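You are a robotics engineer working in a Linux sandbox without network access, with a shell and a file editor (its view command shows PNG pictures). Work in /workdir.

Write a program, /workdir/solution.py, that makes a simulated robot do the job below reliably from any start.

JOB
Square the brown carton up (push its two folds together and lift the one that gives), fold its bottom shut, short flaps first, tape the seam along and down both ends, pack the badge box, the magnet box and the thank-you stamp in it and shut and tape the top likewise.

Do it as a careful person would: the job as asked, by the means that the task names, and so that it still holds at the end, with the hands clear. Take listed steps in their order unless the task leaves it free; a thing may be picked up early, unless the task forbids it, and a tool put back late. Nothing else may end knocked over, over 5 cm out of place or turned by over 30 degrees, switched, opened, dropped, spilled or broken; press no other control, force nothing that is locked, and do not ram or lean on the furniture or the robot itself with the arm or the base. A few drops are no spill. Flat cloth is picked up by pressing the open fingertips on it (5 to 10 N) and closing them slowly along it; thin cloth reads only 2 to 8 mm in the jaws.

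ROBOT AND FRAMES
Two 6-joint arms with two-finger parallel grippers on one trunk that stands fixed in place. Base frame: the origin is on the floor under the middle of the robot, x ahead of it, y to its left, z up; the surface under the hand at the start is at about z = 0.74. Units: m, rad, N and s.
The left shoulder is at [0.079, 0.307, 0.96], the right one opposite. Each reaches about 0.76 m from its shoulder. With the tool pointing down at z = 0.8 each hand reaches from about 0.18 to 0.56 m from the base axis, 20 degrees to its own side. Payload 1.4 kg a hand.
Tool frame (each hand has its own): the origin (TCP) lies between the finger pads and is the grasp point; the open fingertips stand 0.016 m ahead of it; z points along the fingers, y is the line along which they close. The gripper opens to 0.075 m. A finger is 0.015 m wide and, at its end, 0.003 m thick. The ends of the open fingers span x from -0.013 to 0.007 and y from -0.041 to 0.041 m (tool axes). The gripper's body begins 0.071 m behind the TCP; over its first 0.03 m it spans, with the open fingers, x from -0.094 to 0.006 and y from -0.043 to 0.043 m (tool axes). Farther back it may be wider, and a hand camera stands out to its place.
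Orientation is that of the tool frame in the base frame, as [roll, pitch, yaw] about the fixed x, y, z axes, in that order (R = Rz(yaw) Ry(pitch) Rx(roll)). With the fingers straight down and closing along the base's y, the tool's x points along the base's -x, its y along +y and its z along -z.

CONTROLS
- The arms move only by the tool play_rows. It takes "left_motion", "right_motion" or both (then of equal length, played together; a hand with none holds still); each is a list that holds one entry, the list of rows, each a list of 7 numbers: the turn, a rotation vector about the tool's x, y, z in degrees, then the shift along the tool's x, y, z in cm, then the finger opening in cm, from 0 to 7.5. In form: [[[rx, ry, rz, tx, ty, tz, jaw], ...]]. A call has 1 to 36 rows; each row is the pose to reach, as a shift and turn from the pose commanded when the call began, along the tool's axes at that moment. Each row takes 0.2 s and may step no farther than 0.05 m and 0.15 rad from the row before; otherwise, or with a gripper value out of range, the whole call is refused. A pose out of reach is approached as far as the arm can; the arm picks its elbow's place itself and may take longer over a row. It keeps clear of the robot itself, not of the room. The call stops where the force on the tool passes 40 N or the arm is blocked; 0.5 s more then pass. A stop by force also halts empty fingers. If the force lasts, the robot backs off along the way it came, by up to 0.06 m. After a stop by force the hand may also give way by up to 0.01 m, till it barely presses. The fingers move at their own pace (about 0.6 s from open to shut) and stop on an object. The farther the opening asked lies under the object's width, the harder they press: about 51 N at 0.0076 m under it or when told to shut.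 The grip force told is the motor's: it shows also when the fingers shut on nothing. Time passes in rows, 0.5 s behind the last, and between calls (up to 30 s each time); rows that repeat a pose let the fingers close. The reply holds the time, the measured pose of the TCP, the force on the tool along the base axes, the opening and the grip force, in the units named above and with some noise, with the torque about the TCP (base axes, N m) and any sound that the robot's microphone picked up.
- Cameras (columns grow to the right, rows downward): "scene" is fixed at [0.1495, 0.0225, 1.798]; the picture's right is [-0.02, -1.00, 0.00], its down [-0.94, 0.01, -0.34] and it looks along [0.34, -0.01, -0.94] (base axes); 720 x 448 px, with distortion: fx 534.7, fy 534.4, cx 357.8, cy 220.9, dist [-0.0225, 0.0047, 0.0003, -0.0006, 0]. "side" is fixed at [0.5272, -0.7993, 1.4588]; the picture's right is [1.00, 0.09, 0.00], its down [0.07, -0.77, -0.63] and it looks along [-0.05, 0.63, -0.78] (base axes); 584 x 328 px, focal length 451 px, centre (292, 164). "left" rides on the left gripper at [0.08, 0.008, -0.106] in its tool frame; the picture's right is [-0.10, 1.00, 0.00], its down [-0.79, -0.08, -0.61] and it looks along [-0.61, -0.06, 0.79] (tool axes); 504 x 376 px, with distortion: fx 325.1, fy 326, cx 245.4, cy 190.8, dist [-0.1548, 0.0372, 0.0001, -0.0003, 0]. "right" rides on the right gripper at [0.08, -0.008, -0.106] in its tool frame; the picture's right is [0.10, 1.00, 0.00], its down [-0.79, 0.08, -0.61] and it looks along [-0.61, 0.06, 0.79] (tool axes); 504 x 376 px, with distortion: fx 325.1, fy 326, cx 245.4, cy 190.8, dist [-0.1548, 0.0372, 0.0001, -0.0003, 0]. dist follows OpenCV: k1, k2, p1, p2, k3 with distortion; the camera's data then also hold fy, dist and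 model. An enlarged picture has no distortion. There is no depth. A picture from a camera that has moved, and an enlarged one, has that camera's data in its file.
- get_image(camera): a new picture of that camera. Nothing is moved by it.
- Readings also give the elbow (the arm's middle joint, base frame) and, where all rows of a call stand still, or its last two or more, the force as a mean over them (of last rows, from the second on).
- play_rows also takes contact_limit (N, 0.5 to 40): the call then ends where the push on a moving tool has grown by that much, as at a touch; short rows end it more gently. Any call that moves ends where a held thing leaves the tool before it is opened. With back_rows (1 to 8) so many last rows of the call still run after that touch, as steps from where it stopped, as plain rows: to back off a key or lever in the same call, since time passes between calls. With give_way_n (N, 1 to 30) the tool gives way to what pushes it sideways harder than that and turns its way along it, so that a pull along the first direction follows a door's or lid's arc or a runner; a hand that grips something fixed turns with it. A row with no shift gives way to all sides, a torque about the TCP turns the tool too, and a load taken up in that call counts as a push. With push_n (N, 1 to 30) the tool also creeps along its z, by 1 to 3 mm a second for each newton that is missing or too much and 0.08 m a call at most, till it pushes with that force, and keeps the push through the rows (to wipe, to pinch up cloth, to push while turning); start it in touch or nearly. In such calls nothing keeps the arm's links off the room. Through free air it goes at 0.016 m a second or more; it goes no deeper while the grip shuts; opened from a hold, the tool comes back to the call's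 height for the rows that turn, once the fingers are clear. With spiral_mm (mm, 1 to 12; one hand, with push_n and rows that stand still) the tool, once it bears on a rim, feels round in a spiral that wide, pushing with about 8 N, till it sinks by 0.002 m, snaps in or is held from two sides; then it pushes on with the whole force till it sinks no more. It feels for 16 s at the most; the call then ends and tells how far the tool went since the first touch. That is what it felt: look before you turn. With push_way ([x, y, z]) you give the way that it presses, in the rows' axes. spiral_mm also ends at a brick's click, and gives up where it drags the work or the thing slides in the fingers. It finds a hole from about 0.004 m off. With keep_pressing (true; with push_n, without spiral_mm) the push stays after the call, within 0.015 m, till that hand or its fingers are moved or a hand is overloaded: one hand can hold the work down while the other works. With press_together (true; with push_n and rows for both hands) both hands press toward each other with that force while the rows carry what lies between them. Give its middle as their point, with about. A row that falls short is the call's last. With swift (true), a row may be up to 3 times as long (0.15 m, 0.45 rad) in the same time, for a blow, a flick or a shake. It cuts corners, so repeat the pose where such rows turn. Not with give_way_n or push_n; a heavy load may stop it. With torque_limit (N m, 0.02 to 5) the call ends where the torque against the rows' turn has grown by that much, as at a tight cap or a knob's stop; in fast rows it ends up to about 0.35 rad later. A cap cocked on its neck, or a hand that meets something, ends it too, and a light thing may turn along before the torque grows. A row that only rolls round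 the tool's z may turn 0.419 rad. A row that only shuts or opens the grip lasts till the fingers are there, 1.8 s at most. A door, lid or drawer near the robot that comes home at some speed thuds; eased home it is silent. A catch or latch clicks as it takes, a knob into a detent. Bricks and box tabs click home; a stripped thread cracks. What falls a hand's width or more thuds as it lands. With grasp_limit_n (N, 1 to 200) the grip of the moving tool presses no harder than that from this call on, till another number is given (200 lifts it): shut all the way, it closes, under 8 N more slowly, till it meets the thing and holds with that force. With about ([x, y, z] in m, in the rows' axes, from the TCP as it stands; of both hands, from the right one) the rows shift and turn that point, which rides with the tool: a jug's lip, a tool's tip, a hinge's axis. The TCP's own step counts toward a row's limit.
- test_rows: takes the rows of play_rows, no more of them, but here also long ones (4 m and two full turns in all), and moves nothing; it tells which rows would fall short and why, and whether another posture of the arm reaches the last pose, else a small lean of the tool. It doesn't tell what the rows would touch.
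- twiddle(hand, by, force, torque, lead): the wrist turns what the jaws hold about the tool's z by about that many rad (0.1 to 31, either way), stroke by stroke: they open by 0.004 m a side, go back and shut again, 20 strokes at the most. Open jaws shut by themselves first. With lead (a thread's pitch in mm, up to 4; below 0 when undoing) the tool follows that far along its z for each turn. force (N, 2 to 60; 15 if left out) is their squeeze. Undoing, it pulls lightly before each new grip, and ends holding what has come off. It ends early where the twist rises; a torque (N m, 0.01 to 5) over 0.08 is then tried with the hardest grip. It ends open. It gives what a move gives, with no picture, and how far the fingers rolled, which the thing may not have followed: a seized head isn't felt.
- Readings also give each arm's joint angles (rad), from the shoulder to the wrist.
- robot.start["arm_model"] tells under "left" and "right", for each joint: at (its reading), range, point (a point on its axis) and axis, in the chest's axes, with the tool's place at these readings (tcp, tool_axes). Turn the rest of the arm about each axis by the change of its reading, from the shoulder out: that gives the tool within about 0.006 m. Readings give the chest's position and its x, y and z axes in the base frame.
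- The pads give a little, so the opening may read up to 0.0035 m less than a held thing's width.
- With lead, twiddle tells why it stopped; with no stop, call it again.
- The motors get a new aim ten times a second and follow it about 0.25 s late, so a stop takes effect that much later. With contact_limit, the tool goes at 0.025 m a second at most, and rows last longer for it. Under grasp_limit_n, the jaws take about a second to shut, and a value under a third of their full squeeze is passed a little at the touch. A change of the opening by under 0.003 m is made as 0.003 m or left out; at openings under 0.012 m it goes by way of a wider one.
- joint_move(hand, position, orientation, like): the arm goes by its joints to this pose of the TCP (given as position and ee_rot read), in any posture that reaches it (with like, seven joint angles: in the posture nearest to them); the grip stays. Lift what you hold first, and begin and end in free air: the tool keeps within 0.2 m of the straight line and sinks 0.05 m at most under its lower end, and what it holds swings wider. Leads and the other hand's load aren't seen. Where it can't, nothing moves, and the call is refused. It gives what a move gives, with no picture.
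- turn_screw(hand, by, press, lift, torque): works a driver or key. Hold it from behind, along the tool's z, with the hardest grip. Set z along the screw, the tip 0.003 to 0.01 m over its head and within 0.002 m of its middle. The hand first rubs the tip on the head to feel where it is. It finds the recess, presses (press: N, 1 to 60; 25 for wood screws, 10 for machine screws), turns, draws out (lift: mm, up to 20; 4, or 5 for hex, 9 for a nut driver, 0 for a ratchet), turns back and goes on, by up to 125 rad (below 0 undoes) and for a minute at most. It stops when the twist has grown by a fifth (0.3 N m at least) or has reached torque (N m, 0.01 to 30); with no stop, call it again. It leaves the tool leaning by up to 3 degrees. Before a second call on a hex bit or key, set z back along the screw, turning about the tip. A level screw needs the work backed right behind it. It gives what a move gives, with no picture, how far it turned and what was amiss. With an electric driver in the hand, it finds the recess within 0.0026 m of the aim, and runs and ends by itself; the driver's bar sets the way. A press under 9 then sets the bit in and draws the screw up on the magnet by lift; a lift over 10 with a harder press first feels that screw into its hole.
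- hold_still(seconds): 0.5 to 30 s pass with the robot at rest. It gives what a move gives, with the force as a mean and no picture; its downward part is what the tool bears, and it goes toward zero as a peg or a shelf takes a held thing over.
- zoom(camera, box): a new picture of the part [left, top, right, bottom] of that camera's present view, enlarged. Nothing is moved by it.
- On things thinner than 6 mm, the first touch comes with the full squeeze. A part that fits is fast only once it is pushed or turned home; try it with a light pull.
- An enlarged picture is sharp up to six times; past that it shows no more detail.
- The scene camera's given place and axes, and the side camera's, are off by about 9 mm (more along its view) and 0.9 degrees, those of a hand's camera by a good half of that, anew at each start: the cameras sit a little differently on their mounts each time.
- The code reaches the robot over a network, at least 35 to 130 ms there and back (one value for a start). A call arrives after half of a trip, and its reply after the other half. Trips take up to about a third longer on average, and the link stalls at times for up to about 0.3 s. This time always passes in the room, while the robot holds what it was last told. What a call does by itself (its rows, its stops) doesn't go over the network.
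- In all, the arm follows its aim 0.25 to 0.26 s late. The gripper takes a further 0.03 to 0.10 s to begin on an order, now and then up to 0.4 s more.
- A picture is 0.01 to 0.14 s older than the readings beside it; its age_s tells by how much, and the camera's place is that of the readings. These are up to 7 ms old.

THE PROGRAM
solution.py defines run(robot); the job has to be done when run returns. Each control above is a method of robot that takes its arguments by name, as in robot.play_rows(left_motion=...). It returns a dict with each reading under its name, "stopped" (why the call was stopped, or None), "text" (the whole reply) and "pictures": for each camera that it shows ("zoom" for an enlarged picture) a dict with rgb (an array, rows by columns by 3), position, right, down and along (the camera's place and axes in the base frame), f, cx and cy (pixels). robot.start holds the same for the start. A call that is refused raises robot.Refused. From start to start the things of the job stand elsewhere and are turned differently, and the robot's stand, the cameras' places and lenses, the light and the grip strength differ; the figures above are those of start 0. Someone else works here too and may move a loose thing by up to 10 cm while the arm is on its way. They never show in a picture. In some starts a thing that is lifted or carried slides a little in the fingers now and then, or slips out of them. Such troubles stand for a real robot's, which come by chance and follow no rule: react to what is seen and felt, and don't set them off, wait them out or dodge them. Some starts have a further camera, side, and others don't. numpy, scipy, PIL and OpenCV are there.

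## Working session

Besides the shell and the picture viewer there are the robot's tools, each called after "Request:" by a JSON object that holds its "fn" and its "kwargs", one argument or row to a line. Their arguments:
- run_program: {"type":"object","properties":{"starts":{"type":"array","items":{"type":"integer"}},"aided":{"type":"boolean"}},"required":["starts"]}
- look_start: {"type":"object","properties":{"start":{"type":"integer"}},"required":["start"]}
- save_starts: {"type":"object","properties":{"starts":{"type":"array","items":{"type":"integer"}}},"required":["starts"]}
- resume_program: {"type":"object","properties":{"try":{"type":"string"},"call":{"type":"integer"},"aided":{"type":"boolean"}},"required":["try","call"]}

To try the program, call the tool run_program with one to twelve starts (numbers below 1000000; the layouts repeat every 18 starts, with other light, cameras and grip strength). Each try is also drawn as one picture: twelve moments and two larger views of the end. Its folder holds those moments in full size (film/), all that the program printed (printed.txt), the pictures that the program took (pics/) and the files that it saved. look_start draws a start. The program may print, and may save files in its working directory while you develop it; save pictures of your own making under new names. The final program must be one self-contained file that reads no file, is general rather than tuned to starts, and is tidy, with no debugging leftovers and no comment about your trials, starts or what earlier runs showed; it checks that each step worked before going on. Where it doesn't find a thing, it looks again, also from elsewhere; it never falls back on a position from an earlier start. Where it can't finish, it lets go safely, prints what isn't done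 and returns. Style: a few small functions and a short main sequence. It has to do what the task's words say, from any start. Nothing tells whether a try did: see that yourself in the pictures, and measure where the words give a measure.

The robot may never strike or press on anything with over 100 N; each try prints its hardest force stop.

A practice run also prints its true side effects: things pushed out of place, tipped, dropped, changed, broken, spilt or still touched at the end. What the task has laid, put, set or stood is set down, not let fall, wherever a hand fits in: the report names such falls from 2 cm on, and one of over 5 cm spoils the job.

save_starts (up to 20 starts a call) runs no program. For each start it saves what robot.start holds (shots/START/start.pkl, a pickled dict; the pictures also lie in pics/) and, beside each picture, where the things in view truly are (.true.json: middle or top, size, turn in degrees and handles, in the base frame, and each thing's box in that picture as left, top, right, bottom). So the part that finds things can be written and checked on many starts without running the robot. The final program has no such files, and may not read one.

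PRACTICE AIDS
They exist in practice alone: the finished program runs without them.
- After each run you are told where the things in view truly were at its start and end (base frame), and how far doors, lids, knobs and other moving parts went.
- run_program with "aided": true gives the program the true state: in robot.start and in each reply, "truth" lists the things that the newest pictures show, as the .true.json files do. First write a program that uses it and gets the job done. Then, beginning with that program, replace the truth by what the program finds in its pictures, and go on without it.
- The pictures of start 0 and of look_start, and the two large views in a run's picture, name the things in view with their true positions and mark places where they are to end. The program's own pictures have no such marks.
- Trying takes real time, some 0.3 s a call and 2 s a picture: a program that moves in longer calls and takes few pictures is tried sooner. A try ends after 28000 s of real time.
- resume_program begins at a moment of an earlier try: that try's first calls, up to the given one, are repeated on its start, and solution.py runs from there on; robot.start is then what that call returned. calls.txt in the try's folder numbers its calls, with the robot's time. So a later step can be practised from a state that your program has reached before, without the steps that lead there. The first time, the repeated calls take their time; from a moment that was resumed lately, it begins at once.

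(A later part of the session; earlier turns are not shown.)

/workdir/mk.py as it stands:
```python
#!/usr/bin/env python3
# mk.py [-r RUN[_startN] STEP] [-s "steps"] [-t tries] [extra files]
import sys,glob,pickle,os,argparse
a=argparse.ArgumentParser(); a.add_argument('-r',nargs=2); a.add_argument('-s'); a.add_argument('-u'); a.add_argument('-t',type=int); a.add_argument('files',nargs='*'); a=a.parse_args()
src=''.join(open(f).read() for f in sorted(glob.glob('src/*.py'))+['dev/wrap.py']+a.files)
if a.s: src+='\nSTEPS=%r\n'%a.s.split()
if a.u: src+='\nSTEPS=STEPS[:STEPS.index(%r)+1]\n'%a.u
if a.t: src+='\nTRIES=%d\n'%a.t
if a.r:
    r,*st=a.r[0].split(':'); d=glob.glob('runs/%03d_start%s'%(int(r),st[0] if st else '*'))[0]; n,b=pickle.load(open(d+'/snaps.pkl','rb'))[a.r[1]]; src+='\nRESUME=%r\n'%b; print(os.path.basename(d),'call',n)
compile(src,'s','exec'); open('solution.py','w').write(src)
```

```bash
cd /workdir && cut -c1-190 runs/125_start59/log.txt | grep -v "pic \|let_go\|withdraw\|back_off\|flaps" | head -70
```

```text
== pack #321 504s C[398 -33 792] el90 az18 W87 B93/96/90/90 T0/0/0/1
  box [387 -35] [20 92 0 2 0 -1 2] 0.96 0.99 true C[398 -33 792] el90 az18 W87 B93/96/90/90 T0/0/0/1
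  inside badge box 0.61
  box [387 -35] [20 92 0 2 0 0 2] 0.96 0.99 true C[398 -33 792] el90 az18 W87 B93/96/90/90 T0/0/0/1
  inside magnet box 0.62
  box [387 -35] [20 92 0 2 0 -1 2] 0.96 0.99 true C[398 -33 792] el90 az18 W87 B93/96/90/90 T0/0/0/1
#328 645s carry |l[335 111 839] e[-1 5 -15]3d F[1 0 1] g0 |r[432 -167 844] e[-4 10 -10]2d F[-2 0 0] g0 C[398 -33 792] el90 az18 W87 B93/96/90/90 T0/0/0/1
#329 647s carry |l[354 55 799] e[-3 6 -15]3d F[-2 1 1] g0 |r[410 -111 806] e[-6 7 -8]2d F[3 0 -1] g0 C[398 -33 792] el90 az18 W87 B93/96/90/90 T0/0/0/1
#330 648s carry |l[357 49 803] e[0 1 -11]1d F[2 -1 -1] g0 |r[413 -115 813] e[-3 3 -2]1d F[3 0 -2] g0 C[398 -33 792] el90 az18 W87 B93/96/90/90 T0/0/0/1
#331 649s carry |l[359 48 816] e[2 0 1]1d F[3 -1 -2] g0 |r[420 -117 816] e[3 2 2]1d F[0 0 -2] g0 C[398 -33 792] el90 az18 W87 B93/96/90/90 T0/0/0/1
#332 651s carry |l[363 40 806] e[3 -1 -9]1d F[-3 8 2] g0 |r[415 -106 816] e[1 5 2]1d F[5 -7 0] g0 C[398 -33 792] el90 az18 W87 B93/96/90/90 T0/0/0/1
#333 654s carry |l[381 -12 805] e[1 5 -10]1d F[-4 10 2] g0 |r[435 -158 814] e[1 11 -1]2d F[-1 -5 2] g0 C[398 -33 792] el90 az18 W87 B93/96/90/90 T0/0/0/1
#334 655s carry |l[381 -3 801] e[3 9 -14]2d F[2 -2 -1] g0 |r[432 -162 807] e[-4 11 -7]2d F[-2 2 0] g0 C[398 -33 792] el90 az18 W87 B93/96/90/90 T0/0/0/1
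#335 656s carry |l[366 48 849] e[9 -1 -5]2d F[2 -2 0] g0 |r[466 -229 848] e[8 6 -6]1d F[-4 1 0] g0 C[398 -33 792] el90 az18 W87 B93/96/90/90 T0/0/0/1
#336 659s reach_for |l[419 132 835] e[2 4 -12]2d F[-4 1 0] g75 C[398 -33 792] el90 az18 W87 B93/96/90/90 T0/0/0/1
  item thank-you stamp [437 122] err [-52 -207] -20
#338 660s reach_for |l[436 126 770] e[-1 4 -12]2d F[-3 2 0] g75 C[398 -33 792] el90 az18 W87 B93/96/90/90 T0/0/0/1
#339 661s reach_for |l[437 125 769] e[0 3 -13]1d F[2 -1 0] g75 C[398 -33 792] el90 az18 W87 B93/96/90/90 T0/0/0/1
#340 662s reach_for |l[438 126 776] e[1 4 -6]1d F[4 -2 -1] g75 C[398 -33 792] el90 az18 W87 B93/96/90/90 T0/0/0/1
#341 664s reach_for |l[434 126 735] e[-3 4 -12]2d F[0 0 0] g75 C[398 -33 792] el90 az18 W87 B93/96/90/90 T0/0/0/1
#342 668s take |l[433 127 732] e[-4 4 -15]2d F[-1 1 3] g40 C[406 -85 792] el90 az20 W87 B93/90/90/90 T0/0/-1/1
#343 670s set_aside |l[478 335 782] e[-2 10 -12]2d F[-4 1 -1] g40 C[406 -85 792] el90 az20 W87 B93/90/90/90 T0/0/-1/1
#344 672s set_aside |l[475 336 736] e[-5 11 -13]2d F[0 1 1] g40 C[406 -85 792] el90 az20 W87 B93/90/90/90 T0/0/-1/1
#346 675s set_aside |l[481 336 815] e[2 11 -14]2d F[0 0 0] g74 C[406 -85 792] el90 az20 W87 B93/90/90/90 T0/0/-1/1
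#347 677s rest C[406 -85 792] el90 az20 W87 B93/90/90/90 T0/0/-1/1
  box [406 -86] [20 92 0 2 0 0 2] 0.96 0.99 true C[406 -85 792] el90 az20 W87 B93/90/90/90 T0/0/-1/1
#349 680s carry |l[343 62 834] e[-11 7 -20]4d F[0 0 1] g0 |r[452 -220 839] e[-6 8 -16]2d F[-3 2 0] g0 C[406 -85 792] el90 az20 W87 B93/90/90/90 T0/0/-1/1
#350 682s carry |l[376 1 802] e[1 4 -13]2d F[-1 1 2] g0 |r[432 -162 802] e[-5 7 -12]2d F[4 0 -1] g0 C[406 -85 792] el90 az20 W87 B93/90/90/90 T0/0/-1/1
#351 683s carry |l[373 -1 801] e[-2 2 -13]2d F[1 -1 -1] g0 |r[436 -166 816] e[-1 4 1]1d F[3 0 -2] g0 C[406 -85 792] el90 az20 W87 B93/90/90/90 T0/0/-1/1
#352 684s carry |l[376 -3 813] e[0 0 -1]0d F[2 -1 -2] g0 |r[434 -167 814] e[-3 3 0]0d F[4 1 0] g0 C[406 -85 792] el90 az20 W87 B93/90/90/90 T0/0/-1/1
#353 686s carry |l[378 -10 805] e[-1 0 -9]1d F[-2 8 1] g0 |r[430 -157 815] e[-3 5 0]1d F[6 -6 0] g0 C[406 -83 792] el90 az20 W87 B93/90/90/90 T0/0/-1/1
#354 689s carry |l[366 36 806] e[7 0 -8]1d F[0 4 1] g0 |r[411 -113 815] e[-1 2 1]1d F[5 -7 0] g0 C[390 -38 792] el90 az18 W87 B93/90/90/90 T0/0/-1/1
#355 690s carry |l[361 42 803] e[5 2 -11]1d F[1 -2 -2] g0 |r[418 -114 820] e[4 7 5]2d F[-2 -1 0] g0 C[390 -38 792] el90 az18 W87 B93/90/90/90 T0/0/-1/1
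#356 691s carry |l[347 103 850] e[12 2 -4]2d F[2 -2 0] g0 |r[439 -175 846] e[4 7 -9]1d F[-1 0 -2] g0 C[390 -38 792] el90 az18 W87 B93/90/90/90 T0/0/-1/1
#357 694s rest C[390 -38 792] el90 az18 W87 B93/90/90/90 T0/0/-1/1
  box [390 -40] [18 92 0 2 0 -1 2] 0.95 0.99 true C[390 -38 792] el90 az18 W87 B93/90/90/90 T0/0/-1/1
#359 698s reach_for |l[451 328 833] e[-4 4 -14]2d F[-3 0 0] g75 C[390 -38 792] el90 az18 W87 B93/90/90/90 T0/0/-1/1
  item thank-you stamp [483 334] err [-5 -5] -1
#361 699s reach_for |l[479 338 768] e[-4 4 -14]2d F[-3 1 1] g75 C[390 -38 792] el90 az18 W87 B93/90/90/90 T0/0/-1/1
#362 700s reach_for |l[478 336 769] e[-4 2 -13]2d F[3 0 0] g75 C[390 -38 792] el90 az18 W87 B93/90/90/90 T0/0/-1/1
#363 701s reach_for |l[481 335 776] e[-1 1 -6]1d F[5 0 0] g75 C[390 -38 792] el90 az18 W87 B93/90/90/90 T0/0/-1/1
#364 703s reach_for |l[476 335 733] e[-6 1 -14]2d F[0 0 1] g75 C[390 -38 792] el90 az18 W87 B93/90/90/90 T0/0/-1/1
#365 707s take |l[476 336 732] e[-7 2 -15]2d F[1 0 4] g40 C[390 -38 792] el90 az18 W87 B93/90/90/90 T0/0/-1/1
#366 708s put_in |l[486 336 818] e[3 2 -19]0d F[0 0 -2] g40 C[390 -38 792] el90 az18 W87 B93/90/90/90 T0/0/-1/1
#367 710s rest C[390 -38 792] el90 az18 W87 B93/90/90/90 T0/0/-1/1
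  box [390 -40] [18 92 0 2 0 -1 2] 0.95 0.99 true C[390 -38 792] el90 az18 W87 B93/90/90/90 T0/0/-1/1
#369 715s put_in |l[405 -30 946] e[11 1 -14]1d F[-3 2 -2] g40 C[390 -38 792] el90 az18 W87 B93/90/90/90 T0/0/-1/1
#370 717s put_in |l[409 -8 831] e[20 8 12]4d F[-5 5 7] g40 C[391 -37 794] el89 az18 W87 B93/90/90/90 T0/-6/-2/1
#371 718s put_in |l[407 -10 830] e[17 6 11]4d F[2 2 15] g40 C[390 -37 792] el90 az18 W87 B93/90/90/90 T0/-7/-2/1
#372 719s put_in |l[359 -22 787] e[-28 -6 -32]6d F[0 -1 0] g40 C[390 -37 792] el90 az18 W87 B93/90/90/90 T0/-1/-2/1
#373 721s put_in |l[361 -26 771] e[-26 -10 -14]6d F[0 0 5] g40 C[390 -37 792] el90 az18 W87 B93/90/90/90 T0/-1/-2/1
  in thank-you stamp
#376 725s put_in |l[395 -36 947] e[3 -5 -12]4d F[0 0 0] g48 C[390 -37 792] el90 az18 W87 B93/90/90/90 T0/-1/-2/1
== end #376 725s C[390 -37 792] el90 az18 W87 B93/90/90/90 T0/-1/-2/1
```

```bash
cd /workdir && cp -r src /tmp/src_126 && ./mk.py && awk 'length>120' src/*.py | grep -v "#dev" | head
```

```text
(no output)
```

Request:
{"fn": "run_program", "kwargs": {
  "starts": [66,67,68,69,70,71,72,73,74,75,76,77],
  "aided": true
}}

```text
start 66: the program ran to its end; ended at 798 s after 511 calls; force stops 0; side effects: none; picture: runs/126_start66/film.png
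truly, at the start (base frame, m): brown carton middle [0.426, -0.145, 0.742], turned -75.0 degrees; badge box middle [0.31, 0.206, 0.755], turned 26.0 degrees; brown carton inside top [0.383, -0.156, 0.818], turned -75.0 degrees; magnet box middle [0.451, 0.061, 0.757], turned 89.0 degrees; thank-you stamp middle [0.601, 0.12, 0.752], turned 119.0 degrees; brown carton front bottom flap middle [0.34, -0.168, 0.742], turned to 0.0 degrees (shut 90.0, open 0.0); brown carton left bottom flap middle [0.335, -0.133, 0.748], turned to 0.0 degrees (shut 90.0, open 0.0); brown carton back bottom flap middle [0.378, -0.313, 0.751], turned to 0.0 degrees (shut 90.0, open 0.0); brown carton left wall middle [0.417, -0.111, 0.748], turned to 2.0 degrees (shut 90.0, open 0.0); brown carton back wall middle [0.464, -0.29, 0.751], turned to 178.0 degrees (shut 90.0, open 0.0); brown carton left top flap middle [0.5, -0.09, 0.748], turned to 0.0 degrees (shut 90.0, open 0.0); brown carton front top flap middle [0.512, -0.123, 0.742], turned to 0.0 degrees (shut 90.0, open 0.0); brown carton back top flap middle [0.55, -0.268, 0.751], turned to 0.0 degrees (shut 90.0, open 0.0); teal tape gun middle [0.444, -0.499, 0.769], turned 24.0 degrees
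truly, at the end (base frame, m): brown carton middle [0.36, 0.027, 0.792], turned 19.0 degrees; badge box middle [0.385, -0.012, 0.761], turned 25.0 degrees; brown carton inside top [0.385, -0.046, 0.748], turned 19.0 degrees; magnet box middle [0.407, -0.071, 0.763], turned -161.0 degrees; thank-you stamp middle [0.389, -0.02, 0.788], turned -161.0 degrees; teal tape gun middle [0.438, -0.502, 0.769], turned 25.0 degrees; brown carton left top flap middle [0.317, -0.067, 0.835], turned to 96.7 degrees (shut 90.0, open 0.0); brown carton back top flap middle [0.403, -0.08, 0.843], turned to 90.5 degrees (shut 90.0, open 0.0); brown carton back wall middle [0.415, -0.116, 0.792], turned to 92.6 degrees (shut 90.0, open 0.0); brown carton left wall middle [0.282, -0.08, 0.792], turned to 87.4 degrees (shut 90.0, open 0.0); brown carton front top flap middle [0.372, -0.009, 0.843], turned to 90.5 degrees (shut 90.0, open 0.0); brown carton left bottom flap middle [0.317, -0.067, 0.747], turned to 92.2 degrees (shut 90.0, open 0.0)
truly, parts that move: brown carton front bottom flap turns from 90 (shut) to 0 (open) degrees: 0 at the start, -0.1 to 90.5 on the way, 90 at the end; brown carton left bottom flap turns from 90 (shut) to 0 (open) degrees: 0 at the start, 0 to 167.2 on the way, 92.2 at the end; brown carton back bottom flap turns from 90 (shut) to 0 (open) degrees: 0 at the start, -21.5 to 90.4 on the way, 90 at the end; brown carton left wall turns from 90 (shut) to 0 (open) degrees: 2 at the start, 2 to 135 on the way, 87.4 at the end; brown carton back wall turns from 90 (shut) to 0 (open) degrees: 178 at the start, 45 to 178 on the way, 92.6 at the end; brown carton left top flap turns from 90 (shut) to 0 (open) degrees: 0 at the start, 0 to 166.8 on the way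, 96.7 at the end; brown carton front top flap turns from 90 (shut) to 0 (open) degrees: 0 at the start, -1.1 to 90.5 on the way, 90.5 at the end; brown carton back top flap turns from 90 (shut) to 0 (open) degrees: 0 at the start, -1.7 to 90.6 on the way, 90.5 at the end

start 67: the program ran to its end; ended at 868 s after 531 calls; force stops 0; side effects: none; picture: runs/126_start67/film.png
truly, at the start (base frame, m): brown carton middle [0.513, -0.089, 0.742], turned -95.0 degrees; badge box middle [0.316, 0.065, 0.755], turned -110.0 degrees; brown carton inside top [0.469, -0.085, 0.818], turned -95.0 degrees; magnet box middle [0.428, 0.133, 0.757], turned -24.0 degrees; thank-you stamp middle [0.549, 0.076, 0.752], turned 171.0 degrees; brown carton back bottom flap middle [0.412, -0.231, 0.751], turned to 0.0 degrees (shut 90.0, open 0.0); brown carton front bottom flap middle [0.425, -0.081, 0.742], turned to 0.0 degrees (shut 90.0, open 0.0); brown carton left bottom flap middle [0.432, -0.047, 0.748], turned to 0.0 degrees (shut 90.0, open 0.0); brown carton back wall middle [0.501, -0.238, 0.751], turned to 178.0 degrees (shut 90.0, open 0.0); brown carton left wall middle [0.516, -0.054, 0.748], turned to 2.0 degrees (shut 90.0, open 0.0); brown carton back top flap middle [0.589, -0.245, 0.751], turned to 0.0 degrees (shut 90.0, open 0.0); brown carton front top flap middle [0.602, -0.096, 0.742], turned to 0.0 degrees (shut 90.0, open 0.0); brown carton left top flap middle [0.601, -0.061, 0.748], turned to 0.0 degrees (shut 90.0, open 0.0); teal tape gun middle [0.46, -0.469, 0.769], turned 31.0 degrees; leaflet middle [0.779, -0.17, 0.873], turned -93.0 degrees
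truly, at the end (base frame, m): brown carton middle [0.356, 0.031, 0.792], turned 19.0 degrees; brown carton inside top [0.38, -0.041, 0.748], turned 19.0 degrees; magnet box middle [0.404, -0.067, 0.763], turned 18.0 degrees; thank-you stamp middle [0.381, -0.01, 0.788], turned -161.0 degrees; teal tape gun middle [0.459, -0.468, 0.769], turned 31.0 degrees; brown carton left top flap middle [0.313, -0.063, 0.835], turned to 95.6 degrees (shut 90.0, open 0.0); brown carton back top flap middle [0.399, -0.076, 0.843], turned to 90.4 degrees (shut 90.0, open 0.0); brown carton back wall middle [0.411, -0.112, 0.792], turned to 92.6 degrees (shut 90.0, open 0.0); brown carton left wall middle [0.278, -0.076, 0.792], turned to 87.4 degrees (shut 90.0, open 0.0); brown carton front top flap middle [0.368, -0.005, 0.843], turned to 90.4 degrees (shut 90.0, open 0.0); brown carton left bottom flap middle [0.313, -0.063, 0.75], turned to 97.0 degrees (shut 90.0, open 0.0)
truly, parts that move: brown carton back bottom flap turns from 90 (shut) to 0 (open) degrees: 0 at the start, -22.4 to 90.6 on the way, 90 at the end; brown carton front bottom flap turns from 90 (shut) to 0 (open) degrees: 0 at the start, -1.3 to 90.6 on the way, 90 at the end; brown carton left bottom flap turns from 90 (shut) to 0 (open) degrees: 0 at the start, -0.4 to 170.1 on the way, 97 at the end; brown carton back wall turns from 90 (shut) to 0 (open) degrees: 178 at the start, 45 to 178 on the way, 92.6 at the end; brown carton left wall turns from 90 (shut) to 0 (open) degrees: 2 at the start, 2 to 135 on the way, 87.4 at the end; brown carton back top flap turns from 90 (shut) to 0 (open) degrees: 0 at the start, -1.5 to 90.4 on the way, 90.4 at the end; brown carton front top flap turns from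 90 (shut) to 0 (open) degrees: 0 at the start, -1.4 to 90.4 on the way, 90.4 at the end; brown carton left top flap turns from 90 (shut) to 0 (open) degrees: 0 at the start, 0 to 167.5 on the way, 95.6 at the end
square: stopped in row 8 (right hand): the arm was blocked; the commanded pose is now the measured one

start 68: the program ran to its end; ended at 828 s after 506 calls; force stops 0; side effects: none; picture: runs/126_start68/film.png
truly, at the start (base frame, m): badge box middle [0.451, -0.01, 0.755], turned -33.0 degrees; brown carton inside top [0.414, -0.192, 0.818], turned -112.0 degrees; magnet box middle [0.436, 0.163, 0.757], turned 96.0 degrees; thank-you stamp middle [0.701, 0.06, 0.752], turned -178.0 degrees; brown carton back bottom flap middle [0.318, -0.314, 0.751], turned to 0.0 degrees (shut 90.0, open 0.0); brown carton front bottom flap middle [0.373, -0.175, 0.742], turned to 0.0 degrees (shut 90.0, open 0.0); brown carton back wall middle [0.4, -0.347, 0.751], turned to 178.0 degrees (shut 90.0, open 0.0); brown carton left bottom flap middle [0.39, -0.144, 0.748], turned to 0.0 degrees (shut 90.0, open 0.0); brown carton left wall middle [0.469, -0.175, 0.748], turned to 2.0 degrees (shut 90.0, open 0.0); brown carton back top flap middle [0.483, -0.38, 0.751], turned to 0.0 degrees (shut 90.0, open 0.0); brown carton front top flap middle [0.538, -0.241, 0.742], turned to 0.0 degrees (shut 90.0, open 0.0); brown carton left top flap middle [0.548, -0.207, 0.748], turned to 0.0 degrees (shut 90.0, open 0.0)
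truly, at the end (base frame, m): brown carton middle [0.362, 0.033, 0.792], turned 19.0 degrees; badge box middle [0.383, -0.011, 0.76], turned 21.0 degrees; brown carton inside top [0.386, -0.04, 0.748], turned 19.0 degrees; magnet box middle [0.407, -0.064, 0.763], turned -162.0 degrees; thank-you stamp middle [0.385, -0.011, 0.788], turned -161.0 degrees; brown carton left top flap middle [0.319, -0.061, 0.836], turned to 94.4 degrees (shut 90.0, open 0.0); brown carton back top flap middle [0.405, -0.074, 0.843], turned to 90.5 degrees (shut 90.0, open 0.0); brown carton back wall middle [0.417, -0.11, 0.792], turned to 92.6 degrees (shut 90.0, open 0.0); brown carton left wall middle [0.284, -0.075, 0.792], turned to 87.4 degrees (shut 90.0, open 0.0); brown carton front top flap middle [0.374, -0.003, 0.843], turned to 90.4 degrees (shut 90.0, open 0.0)
truly, parts that move: brown carton back bottom flap turns from 90 (shut) to 0 (open) degrees: 0 at the start, -22.4 to 90.6 on the way, 90 at the end; brown carton front bottom flap turns from 90 (shut) to 0 (open) degrees: 0 at the start, -1.4 to 90.5 on the way, 90 at the end; brown carton back wall turns from 90 (shut) to 0 (open) degrees: 178 at the start, 45 to 178 on the way, 92.6 at the end; brown carton left bottom flap turns from 90 (shut) to 0 (open) degrees: 0 at the start, 0 to 166.9 on the way, 95.2 at the end; brown carton left wall turns from 90 (shut) to 0 (open) degrees: 2 at the start, 2 to 135 on the way, 87.4 at the end; brown carton back top flap turns from 90 (shut) to 0 (open) degrees: 0 at the start, -2 to 90.5 on the way, 90.5 at the end; brown carton front top flap turns from 90 (shut) to 0 (open) degrees: 0 at the start, -1.1 to 90.4 on the way, 90.4 at the end; brown carton left top flap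 turns from 90 (shut) to 0 (open) degrees: 0 at the start, 0 to 165.1 on the way, 94.4 at the end
pack: the badge box is not in the fingers

start 69: the program ran to its end; ended at 868 s after 554 calls; force stops 0; side effects: none; picture: runs/126_start69/film.png
truly, at the start (base frame, m): brown carton middle [0.33, -0.055, 0.742], turned -84.0 degrees; badge box middle [0.413, 0.148, 0.755], turned 78.0 degrees; brown carton inside top [0.286, -0.06, 0.818], turned -84.0 degrees; magnet box middle [0.611, 0.205, 0.757], turned 142.0 degrees; thank-you stamp middle [0.498, 0.107, 0.752], turned 74.0 degrees; brown carton left wall middle [0.326, -0.02, 0.748], turned to 2.0 degrees (shut 90.0, open 0.0); brown carton front bottom flap middle [0.242, -0.064, 0.742], turned to 0.0 degrees (shut 90.0, open 0.0); brown carton left bottom flap middle [0.242, -0.029, 0.748], turned to 0.0 degrees (shut 90.0, open 0.0); brown carton back wall middle [0.346, -0.204, 0.751], turned to 178.0 degrees (shut 90.0, open 0.0); brown carton left top flap middle [0.411, -0.011, 0.748], turned to 0.0 degrees (shut 90.0, open 0.0); brown carton front top flap middle [0.418, -0.045, 0.742], turned to 0.0 degrees (shut 90.0, open 0.0); brown carton back bottom flap middle [0.258, -0.213, 0.751], turned to 0.0 degrees (shut 90.0, open 0.0); brown carton back top flap middle [0.435, -0.194, 0.751], turned to 0.0 degrees (shut 90.0, open 0.0); brown carton right wall middle [0.35, -0.239, 0.744], turned to 2.0 degrees (shut 90.0, open 0.0); brown carton right bottom flap middle [0.266, -0.248, 0.744], turned to -0.0 degrees (shut 90.0, open 0.0); brown carton right top flap middle [0.435, -0.229, 0.744], turned to -0.0 degrees (shut 90.0, open 0.0)
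truly, at the end (base frame, m): brown carton middle [0.359, 0.034, 0.792], turned 17.0 degrees; badge box middle [0.383, -0.01, 0.761], turned 20.0 degrees; brown carton inside top [0.381, -0.04, 0.748], turned 17.0 degrees; magnet box middle [0.397, -0.069, 0.765], turned -162.0 degrees; thank-you stamp middle [0.385, -0.01, 0.788], turned 18.0 degrees; teal tape gun middle [0.449, -0.463, 0.769], turned -13.0 degrees; brown carton back top flap middle [0.399, -0.075, 0.843], turned to 90.7 degrees (shut 90.0, open 0.0); brown carton left top flap middle [0.313, -0.059, 0.833], turned to 98.6 degrees (shut 90.0, open 0.0); brown carton back wall middle [0.41, -0.111, 0.792], turned to 92.6 degrees (shut 90.0, open 0.0); brown carton left wall middle [0.278, -0.072, 0.792], turned to 87.4 degrees (shut 90.0, open 0.0); brown carton front top flap middle [0.37, -0.003, 0.843], turned to 90.5 degrees (shut 90.0, open 0.0)
truly, parts that move: brown carton left wall turns from 90 (shut) to 0 (open) degrees: 2 at the start, 2 to 135 on the way, 87.4 at the end; brown carton front bottom flap turns from 90 (shut) to 0 (open) degrees: 0 at the start, -0.6 to 90.7 on the way, 90 at the end; brown carton left bottom flap turns from 90 (shut) to 0 (open) degrees: 0 at the start, 0 to 172 on the way, 89.7 at the end; brown carton back wall turns from 90 (shut) to 0 (open) degrees: 178 at the start, 45 to 178 on the way, 92.6 at the end; brown carton left top flap turns from 90 (shut) to 0 (open) degrees: 0 at the start, 0 to 167.7 on the way, 98.6 at the end; brown carton front top flap turns from 90 (shut) to 0 (open) degrees: 0 at the start, -1.5 to 90.5 on the way, 90.5 at the end; brown carton back bottom flap turns from 90 (shut) to 0 (open) degrees: 0 at the start, -22.3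 to 90.6 on the way, 90 at the end; brown carton back top flap turns from 90 (shut) to 0 (open) degrees: 0 at the start, -2.5 to 90.7 on the way, 90.7 at the end
pack: stopped in row 4 (left hand): the held thing left the tool; the commanded pose is now the measured one

start 70: the program ran to its end; ended at 866 s after 534 calls; force stops 0; side effects: none; picture: runs/126_start70/film.png
truly, at the start (base frame, m): brown carton middle [0.371, -0.258, 0.742], turned -92.0 degrees; badge box middle [0.366, -0.077, 0.755], turned -15.0 degrees; brown carton inside top [0.326, -0.256, 0.818], turned -92.0 degrees; magnet box middle [0.292, 0.034, 0.757], turned 5.0 degrees; thank-you stamp middle [0.272, -0.066, 0.752], turned -148.0 degrees; brown carton back wall middle [0.365, -0.407, 0.751], turned to 178.0 degrees (shut 90.0, open 0.0); brown carton back bottom flap middle [0.276, -0.404, 0.751], turned to 0.0 degrees (shut 90.0, open 0.0); brown carton back top flap middle [0.453, -0.411, 0.751], turned to 0.0 degrees (shut 90.0, open 0.0); brown carton front bottom flap middle [0.282, -0.254, 0.742], turned to 0.0 degrees (shut 90.0, open 0.0); brown carton left wall middle [0.372, -0.223, 0.748], turned to 2.0 degrees (shut 90.0, open 0.0); brown carton left bottom flap middle [0.287, -0.219, 0.748], turned to 0.0 degrees (shut 90.0, open 0.0); brown carton front top flap middle [0.459, -0.261, 0.742], turned to 0.0 degrees (shut 90.0, open 0.0); brown carton left top flap middle [0.457, -0.226, 0.748], turned to 0.0 degrees (shut 90.0, open 0.0); teal tape gun middle [0.385, -0.61, 0.769], turned 9.0 degrees
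truly, at the end (base frame, m): brown carton middle [0.362, 0.025, 0.792], turned 19.0 degrees; badge box middle [0.382, -0.018, 0.76], turned 27.0 degrees; brown carton inside top [0.387, -0.048, 0.748], turned 19.0 degrees; magnet box middle [0.41, -0.073, 0.763], turned 19.0 degrees; thank-you stamp middle [0.391, -0.024, 0.788], turned -159.0 degrees; brown carton left top flap middle [0.32, -0.07, 0.835], turned to 96.2 degrees (shut 90.0, open 0.0); brown carton back top flap middle [0.406, -0.082, 0.843], turned to 90.5 degrees (shut 90.0, open 0.0); teal tape gun middle [0.384, -0.61, 0.769], turned 10.0 degrees; brown carton left wall middle [0.285, -0.084, 0.792], turned to 87.4 degrees (shut 90.0, open 0.0); brown carton back wall middle [0.419, -0.118, 0.792], turned to 92.6 degrees (shut 90.0, open 0.0); brown carton front top flap middle [0.374, -0.011, 0.843], turned to 90.5 degrees (shut 90.0, open 0.0); brown carton left bottom flap middle [0.32, -0.07, 0.749], turned to 94.4 degrees (shut 90.0, open 0.0)
truly, parts that move: brown carton back wall turns from 90 (shut) to 0 (open) degrees: 178 at the start, 45 to 178 on the way, 92.6 at the end; brown carton back bottom flap turns from 90 (shut) to 0 (open) degrees: 0 at the start, -21.1 to 90.6 on the way, 90 at the end; brown carton back top flap turns from 90 (shut) to 0 (open) degrees: 0 at the start, -0.7 to 90.6 on the way, 90.5 at the end; brown carton front bottom flap turns from 90 (shut) to 0 (open) degrees: 0 at the start, -1.2 to 90.5 on the way, 90 at the end; brown carton left wall turns from 90 (shut) to 0 (open) degrees: 2 at the start, 2 to 135 on the way, 87.4 at the end; brown carton left bottom flap turns from 90 (shut) to 0 (open) degrees: 0 at the start, -0.1 to 165.1 on the way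, 94.4 at the end; brown carton front top flap turns from 90 (shut) to 0 (open) degrees: 0 at the start, -1.1 to 90.5 on the way, 90.5 at the end; brown carton left top flap turns from 90 (shut) to 0 (open) degrees: 0 at the start, 0 to 165.2 on the way, 96.2 at the end

start 71: the program ran to its end; ended at 878 s after 531 calls; force stops 0; side effects: none; picture: runs/126_start71/film.png
truly, at the start (base frame, m): badge box middle [0.206, 0.041, 0.755], turned -30.0 degrees; brown carton inside top [0.273, -0.254, 0.818], turned -11.0 degrees; magnet box middle [0.327, 0.009, 0.757], turned 89.0 degrees; thank-you stamp middle [0.327, 0.112, 0.752], turned 128.0 degrees; brown carton left top flap middle [0.263, -0.12, 0.748], turned to 0.0 degrees (shut 90.0, open 0.0); brown carton front top flap middle [0.298, -0.123, 0.742], turned to 0.0 degrees (shut 90.0, open 0.0); brown carton left wall middle [0.247, -0.204, 0.748], turned to 2.0 degrees (shut 90.0, open 0.0); brown carton front bottom flap middle [0.265, -0.298, 0.742], turned to 0.0 degrees (shut 90.0, open 0.0); brown carton left bottom flap middle [0.231, -0.287, 0.748], turned to 0.0 degrees (shut 90.0, open 0.0); brown carton back top flap middle [0.446, -0.151, 0.751], turned to 0.0 degrees (shut 90.0, open 0.0); brown carton back bottom flap middle [0.412, -0.326, 0.751], turned to 0.0 degrees (shut 90.0, open 0.0); brown carton back wall middle [0.429, -0.239, 0.751], turned to 178.0 degrees (shut 90.0, open 0.0); teal tape gun middle [0.432, -0.545, 0.769], turned -8.0 degrees; leaflet middle [0.68, -0.116, 0.873], turned -94.0 degrees
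truly, at the end (base frame, m): brown carton middle [0.368, 0.039, 0.792], turned 20.0 degrees; badge box middle [0.393, 0.001, 0.761], turned 25.0 degrees; magnet box middle [0.415, -0.059, 0.763], turned -159.0 degrees; thank-you stamp middle [0.395, -0.005, 0.788], turned -159.0 degrees; teal tape gun middle [0.437, -0.555, 0.769], turned -8.0 degrees; brown carton left top flap middle [0.326, -0.055, 0.833], turned to 99.1 degrees (shut 90.0, open 0.0); brown carton back top flap middle [0.413, -0.067, 0.843], turned to 90.5 degrees (shut 90.0, open 0.0); brown carton back wall middle [0.426, -0.103, 0.792], turned to 92.6 degrees (shut 90.0, open 0.0); brown carton left wall middle [0.292, -0.069, 0.792], turned to 87.4 degrees (shut 90.0, open 0.0); brown carton front top flap middle [0.381, 0.003, 0.843], turned to 90.5 degrees (shut 90.0, open 0.0)
truly, parts that move: brown carton left top flap turns from 90 (shut) to 0 (open) degrees: 0 at the start, 0 to 167.9 on the way, 99.1 at the end; brown carton front top flap turns from 90 (shut) to 0 (open) degrees: 0 at the start, -1 to 90.5 on the way, 90.5 at the end; brown carton left wall turns from 90 (shut) to 0 (open) degrees: 2 at the start, 2 to 135 on the way, 87.4 at the end; brown carton front bottom flap turns from 90 (shut) to 0 (open) degrees: 0 at the start, -1.5 to 90.5 on the way, 90 at the end; brown carton left bottom flap turns from 90 (shut) to 0 (open) degrees: 0 at the start, 0 to 167.8 on the way, 93.5 at the end; brown carton back top flap turns from 90 (shut) to 0 (open) degrees: 0 at the start, -1.3 to 90.5 on the way, 90.5 at the end; brown carton back bottom flap turns from 90 (shut) to 0 (open) degrees: 0 at the start, -22.5 to 90.5 on the way, 90 at the end; brown carton back wall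 turns from 90 (shut) to 0 (open) degrees: 178 at the start, 45 to 178 on the way, 92.6 at the end
pack: the badge box is not in the fingers

start 72: the program ran to its end; ended at 918 s after 567 calls; force stops 0; side effects: none; picture: runs/126_start72/film.png
truly, at the start (base frame, m): brown carton middle [0.447, -0.207, 0.742], turned -91.0 degrees; badge box middle [0.318, 0.043, 0.755], turned 7.0 degrees; brown carton inside top [0.403, -0.206, 0.818], turned -91.0 degrees; magnet box middle [0.606, -0.003, 0.757], turned 60.0 degrees; thank-you stamp middle [0.43, -0.009, 0.752], turned -129.0 degrees; brown carton back bottom flap middle [0.356, -0.356, 0.751], turned to 0.0 degrees (shut 90.0, open 0.0); brown carton back wall middle [0.445, -0.357, 0.751], turned to 178.0 degrees (shut 90.0, open 0.0); brown carton front bottom flap middle [0.358, -0.206, 0.742], turned to 0.0 degrees (shut 90.0, open 0.0); brown carton left bottom flap middle [0.363, -0.171, 0.748], turned to 0.0 degrees (shut 90.0, open 0.0); brown carton left wall middle [0.448, -0.172, 0.748], turned to 2.0 degrees (shut 90.0, open 0.0); brown carton back top flap middle [0.534, -0.358, 0.751], turned to 0.0 degrees (shut 90.0, open 0.0); brown carton front top flap middle [0.536, -0.208, 0.742], turned to 0.0 degrees (shut 90.0, open 0.0); brown carton left top flap middle [0.533, -0.173, 0.748], turned to 0.0 degrees (shut 90.0, open 0.0); teal tape gun middle [0.487, -0.532, 0.769], turned -9.0 degrees
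truly, at the end (base frame, m): brown carton middle [0.349, 0.027, 0.792], turned 19.0 degrees; badge box middle [0.379, -0.017, 0.761], turned 19.0 degrees; brown carton inside top [0.375, -0.046, 0.748], turned 19.0 degrees; magnet box middle [0.39, -0.073, 0.765], turned 20.0 degrees; thank-you stamp middle [0.377, -0.017, 0.788], turned -161.0 degrees; brown carton left top flap middle [0.308, -0.068, 0.835], turned to 95.5 degrees (shut 90.0, open 0.0); brown carton back top flap middle [0.394, -0.08, 0.843], turned to 90.4 degrees (shut 90.0, open 0.0); brown carton back wall middle [0.407, -0.116, 0.792], turned to 92.6 degrees (shut 90.0, open 0.0); brown carton left wall middle [0.273, -0.082, 0.792], turned to 87.4 degrees (shut 90.0, open 0.0); teal tape gun middle [0.494, -0.526, 0.769], turned -7.0 degrees; brown carton front top flap middle [0.362, -0.009, 0.843], turned to 90.4 degrees (shut 90.0, open 0.0); brown carton left bottom flap middle [0.308, -0.068, 0.745], turned to 89.7 degrees (shut 90.0, open 0.0)
truly, parts that move: brown carton back bottom flap turns from 90 (shut) to 0 (open) degrees: 0 at the start, -21.8 to 90.6 on the way, 90 at the end; brown carton back wall turns from 90 (shut) to 0 (open) degrees: 178 at the start, 45 to 178 on the way, 92.6 at the end; brown carton front bottom flap turns from 90 (shut) to 0 (open) degrees: 0 at the start, 0 to 90.5 on the way, 90 at the end; brown carton left bottom flap turns from 90 (shut) to 0 (open) degrees: 0 at the start, 0 to 170 on the way, 89.7 at the end; brown carton left wall turns from 90 (shut) to 0 (open) degrees: 2 at the start, 2 to 135 on the way, 87.4 at the end; brown carton back top flap turns from 90 (shut) to 0 (open) degrees: 0 at the start, -1.2 to 90.4 on the way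, 90.4 at the end; brown carton front top flap turns from 90 (shut) to 0 (open) degrees: 0 at the start, -1.1 to 90.5 on the way, 90.4 at the end; brown carton left top flap turns from 90 (shut) to 0 (open) degrees: 0 at the start, 0 to 166.1 on the way, 95.5 at the end
pack: the badge box is not in the fingers
tape: stopped in row 9 (right hand): the held thing left the tool; the commanded pose is now the measured one

start 73: the program ran to its end; ended at 772 s after 499 calls; force stops 0; side effects: none; picture: runs/126_start73/film.png
truly, at the start (base frame, m): brown carton middle [0.357, -0.127, 0.742], turned -89.0 degrees; badge box middle [0.262, 0.081, 0.755], turned 151.0 degrees; brown carton inside top [0.312, -0.127, 0.818], turned -89.0 degrees; magnet box middle [0.373, 0.115, 0.757], turned -135.0 degrees; thank-you stamp middle [0.578, -0.041, 0.752], turned -154.0 degrees; brown carton back bottom flap middle [0.269, -0.277, 0.751], turned to 0.0 degrees (shut 90.0, open 0.0); brown carton back wall middle [0.358, -0.277, 0.751], turned to 178.0 degrees (shut 90.0, open 0.0); brown carton front bottom flap middle [0.268, -0.128, 0.742], turned to 0.0 degrees (shut 90.0, open 0.0); brown carton back top flap middle [0.447, -0.276, 0.751], turned to 0.0 degrees (shut 90.0, open 0.0); brown carton left bottom flap middle [0.271, -0.092, 0.748], turned to 0.0 degrees (shut 90.0, open 0.0); brown carton left wall middle [0.356, -0.092, 0.748], turned to 2.0 degrees (shut 90.0, open 0.0); brown carton front top flap middle [0.445, -0.126, 0.742], turned to 0.0 degrees (shut 90.0, open 0.0); brown carton left top flap middle [0.441, -0.091, 0.748], turned to 0.0 degrees (shut 90.0, open 0.0); teal tape gun middle [0.479, -0.595, 0.769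], turned 20.0 degrees
truly, at the end (base frame, m): brown carton middle [0.36, 0.026, 0.792], turned 20.0 degrees; badge box middle [0.386, -0.017, 0.761], turned -155.0 degrees; brown carton inside top [0.385, -0.046, 0.748], turned 20.0 degrees; magnet box middle [0.409, -0.073, 0.763], turned -160.0 degrees; thank-you stamp middle [0.389, -0.02, 0.788], turned -160.0 degrees; brown carton left top flap middle [0.318, -0.068, 0.836], turned to 95.2 degrees (shut 90.0, open 0.0); brown carton back top flap middle [0.404, -0.08, 0.843], turned to 90.5 degrees (shut 90.0, open 0.0); brown carton back wall middle [0.417, -0.116, 0.792], turned to 92.6 degrees (shut 90.0, open 0.0); brown carton left wall middle [0.283, -0.083, 0.792], turned to 87.4 degrees (shut 90.0, open 0.0); teal tape gun middle [0.473, -0.594, 0.769], turned 21.0 degrees; brown carton front top flap middle [0.372, -0.01, 0.843], turned to 90.4 degrees (shut 90.0, open 0.0); brown carton left bottom flap middle [0.318, -0.068, 0.748], turned to 93.0 degrees (shut 90.0, open 0.0)
truly, parts that move: brown carton back bottom flap turns from 90 (shut) to 0 (open) degrees: 0 at the start, -19.8 to 90.5 on the way, 90 at the end; brown carton back wall turns from 90 (shut) to 0 (open) degrees: 178 at the start, 45 to 178 on the way, 92.6 at the end; brown carton front bottom flap turns from 90 (shut) to 0 (open) degrees: 0 at the start, 0 to 90.5 on the way, 90 at the end; brown carton back top flap turns from 90 (shut) to 0 (open) degrees: 0 at the start, -2.4 to 90.5 on the way, 90.5 at the end; brown carton left bottom flap turns from 90 (shut) to 0 (open) degrees: 0 at the start, 0 to 165.8 on the way, 93 at the end; brown carton left wall turns from 90 (shut) to 0 (open) degrees: 2 at the start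, 2 to 135 on the way, 87.4 at the end; brown carton front top flap turns from 90 (shut) to 0 (open) degrees: 0 at the start, -0.6 to 90.5 on the way, 90.4 at the end; brown carton left top flap turns from 90 (shut) to 0 (open) degrees: 0 at the start, 0 to 165.8 on the way, 95.2 at the end

start 74: the program ran to its end; ended at 859 s after 559 calls; force stops 0; side effects: none; picture: runs/126_start74/film.png
truly, at the start (base frame, m): brown carton middle [0.365, -0.061, 0.742], turned -92.0 degrees; badge box middle [0.228, 0.263, 0.755], turned -136.0 degrees; brown carton inside top [0.321, -0.06, 0.818], turned -92.0 degrees; magnet box middle [0.398, 0.149, 0.757], turned -85.0 degrees; thank-you stamp middle [0.436, 0.236, 0.752], turned -2.0 degrees; brown carton front bottom flap middle [0.276, -0.058, 0.742], turned to 0.0 degrees (shut 90.0, open 0.0); brown carton left bottom flap middle [0.282, -0.023, 0.748], turned to 0.0 degrees (shut 90.0, open 0.0); brown carton left wall middle [0.366, -0.026, 0.748], turned to 2.0 degrees (shut 90.0, open 0.0); brown carton back bottom flap middle [0.271, -0.208, 0.751], turned to 0.0 degrees (shut 90.0, open 0.0); brown carton back wall middle [0.36, -0.211, 0.751], turned to 178.0 degrees (shut 90.0, open 0.0); brown carton right bottom flap middle [0.273, -0.243, 0.744], turned to -0.0 degrees (shut 90.0, open 0.0); brown carton front top flap middle [0.454, -0.065, 0.742], turned to 0.0 degrees (shut 90.0, open 0.0); brown carton left top flap middle [0.451, -0.029, 0.748], turned to 0.0 degrees (shut 90.0, open 0.0); brown carton right wall middle [0.358, -0.246, 0.744], turned to 2.0 degrees (shut 90.0, open 0.0); brown carton back top flap middle [0.448, -0.214, 0.751], turned to 0.0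 degrees (shut 90.0, open 0.0); brown carton right top flap middle [0.443, -0.249, 0.744], turned to -0.0 degrees (shut 90.0, open 0.0)
truly, at the end (base frame, m): brown carton middle [0.348, 0.031, 0.792], turned 23.0 degrees; badge box middle [0.375, -0.012, 0.76], turned -155.0 degrees; brown carton inside top [0.378, -0.04, 0.748], turned 23.0 degrees; magnet box middle [0.4, -0.065, 0.763], turned 24.0 degrees; thank-you stamp middle [0.376, -0.011, 0.788], turned 23.0 degrees; teal tape gun middle [0.446, -0.498, 0.769], turned 13.0 degrees; brown carton left top flap middle [0.312, -0.066, 0.837], turned to 94.0 degrees (shut 90.0, open 0.0); brown carton back top flap middle [0.399, -0.073, 0.843], turned to 90.5 degrees (shut 90.0, open 0.0); brown carton left wall middle [0.278, -0.082, 0.792], turned to 87.4 degrees (shut 90.0, open 0.0); brown carton back wall middle [0.413, -0.108, 0.792], turned to 92.6 degrees (shut 90.0, open 0.0); brown carton front top flap middle [0.363, -0.004, 0.843], turned to 90.4 degrees (shut 90.0, open 0.0); brown carton left bottom flap middle [0.312, -0.066, 0.748], turned to 93.4 degrees (shut 90.0, open 0.0)
truly, parts that move: brown carton front bottom flap turns from 90 (shut) to 0 (open) degrees: 0 at the start, -1.5 to 90.5 on the way, 90 at the end; brown carton left bottom flap turns from 90 (shut) to 0 (open) degrees: 0 at the start, 0 to 163.8 on the way, 93.4 at the end; brown carton left wall turns from 90 (shut) to 0 (open) degrees: 2 at the start, 2 to 135 on the way, 87.4 at the end; brown carton back bottom flap turns from 90 (shut) to 0 (open) degrees: 0 at the start, -21.8 to 90.5 on the way, 90 at the end; brown carton back wall turns from 90 (shut) to 0 (open) degrees: 178 at the start, 45 to 178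 on the way, 92.6 at the end; brown carton right bottom flap turns from 90 (shut) to 0 (open) degrees: -0 at the start, -0 to 167.2 on the way, 89.7 at the end; brown carton front top flap turns from 90 (shut) to 0 (open) degrees: 0 at the start, -1.2 to 90.4 on the way, 90.4 at the end; brown carton left top flap turns from 90 (shut) to 0 (open) degrees: 0 at the start, 0 to 164.1 on the way, 94 at the end
clear_table: the magnet box is not in the fingers
pack: stopped in row 4 (left hand): the held thing left the tool; the commanded pose is now the measured one

start 75: the program ran to its end; ended at 888 s after 554 calls; force stops 0; side effects: none; picture: runs/126_start75/film.png
truly, at the start (base frame, m): brown carton middle [0.398, -0.196, 0.742], turned -87.0 degrees; badge box middle [0.222, -0.019, 0.755], turned 176.0 degrees; brown carton inside top [0.354, -0.199, 0.818], turned -87.0 degrees; magnet box middle [0.536, -0.042, 0.757], turned -45.0 degrees; thank-you stamp middle [0.417, 0.077, 0.752], turned -50.0 degrees; brown carton back bottom flap middle [0.318, -0.351, 0.751], turned to 0.0 degrees (shut 90.0, open 0.0); brown carton back wall middle [0.407, -0.346, 0.751], turned to 178.0 degrees (shut 90.0, open 0.0); brown carton front bottom flap middle [0.309, -0.202, 0.742], turned to 0.0 degrees (shut 90.0, open 0.0); brown carton left bottom flap middle [0.311, -0.166, 0.748], turned to 0.0 degrees (shut 90.0, open 0.0); brown carton left wall middle [0.396, -0.161, 0.748], turned to 2.0 degrees (shut 90.0, open 0.0); brown carton back top flap middle [0.496, -0.341, 0.751], turned to 0.0 degrees (shut 90.0, open 0.0); brown carton front top flap middle [0.487, -0.191, 0.742], turned to 0.0 degrees (shut 90.0, open 0.0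); brown carton left top flap middle [0.481, -0.156, 0.748], turned to 0.0 degrees (shut 90.0, open 0.0); leaflet middle [0.642, -0.381, 0.873], turned -87.0 degrees; teal tape gun middle [0.329, -0.584, 0.769], turned 15.0 degrees
truly, at the end (base frame, m): brown carton middle [0.354, 0.031, 0.792], turned 20.0 degrees; brown carton inside top [0.381, -0.04, 0.748], turned 20.0 degrees; magnet box middle [0.404, -0.066, 0.763], turned 22.0 degrees; thank-you stamp middle [0.384, -0.011, 0.788], turned 21.0 degrees; teal tape gun middle [0.34, -0.586, 0.769], turned 16.0 degrees; brown carton left top flap middle [0.314, -0.064, 0.835], turned to 96.1 degrees (shut 90.0, open 0.0); brown carton back top flap middle [0.401, -0.074, 0.843], turned to 90.5 degrees (shut 90.0, open 0.0); brown carton left wall middle [0.279, -0.079, 0.792], turned to 87.4 degrees (shut 90.0, open 0.0); brown carton back wall middle [0.414, -0.11, 0.792], turned to 92.6 degrees (shut 90.0, open 0.0); leaflet middle [0.645, -0.38, 0.873], turned -87.0 degrees; brown carton front top flap middle [0.368, -0.004, 0.843], turned to 90.5 degrees (shut 90.0, open 0.0)
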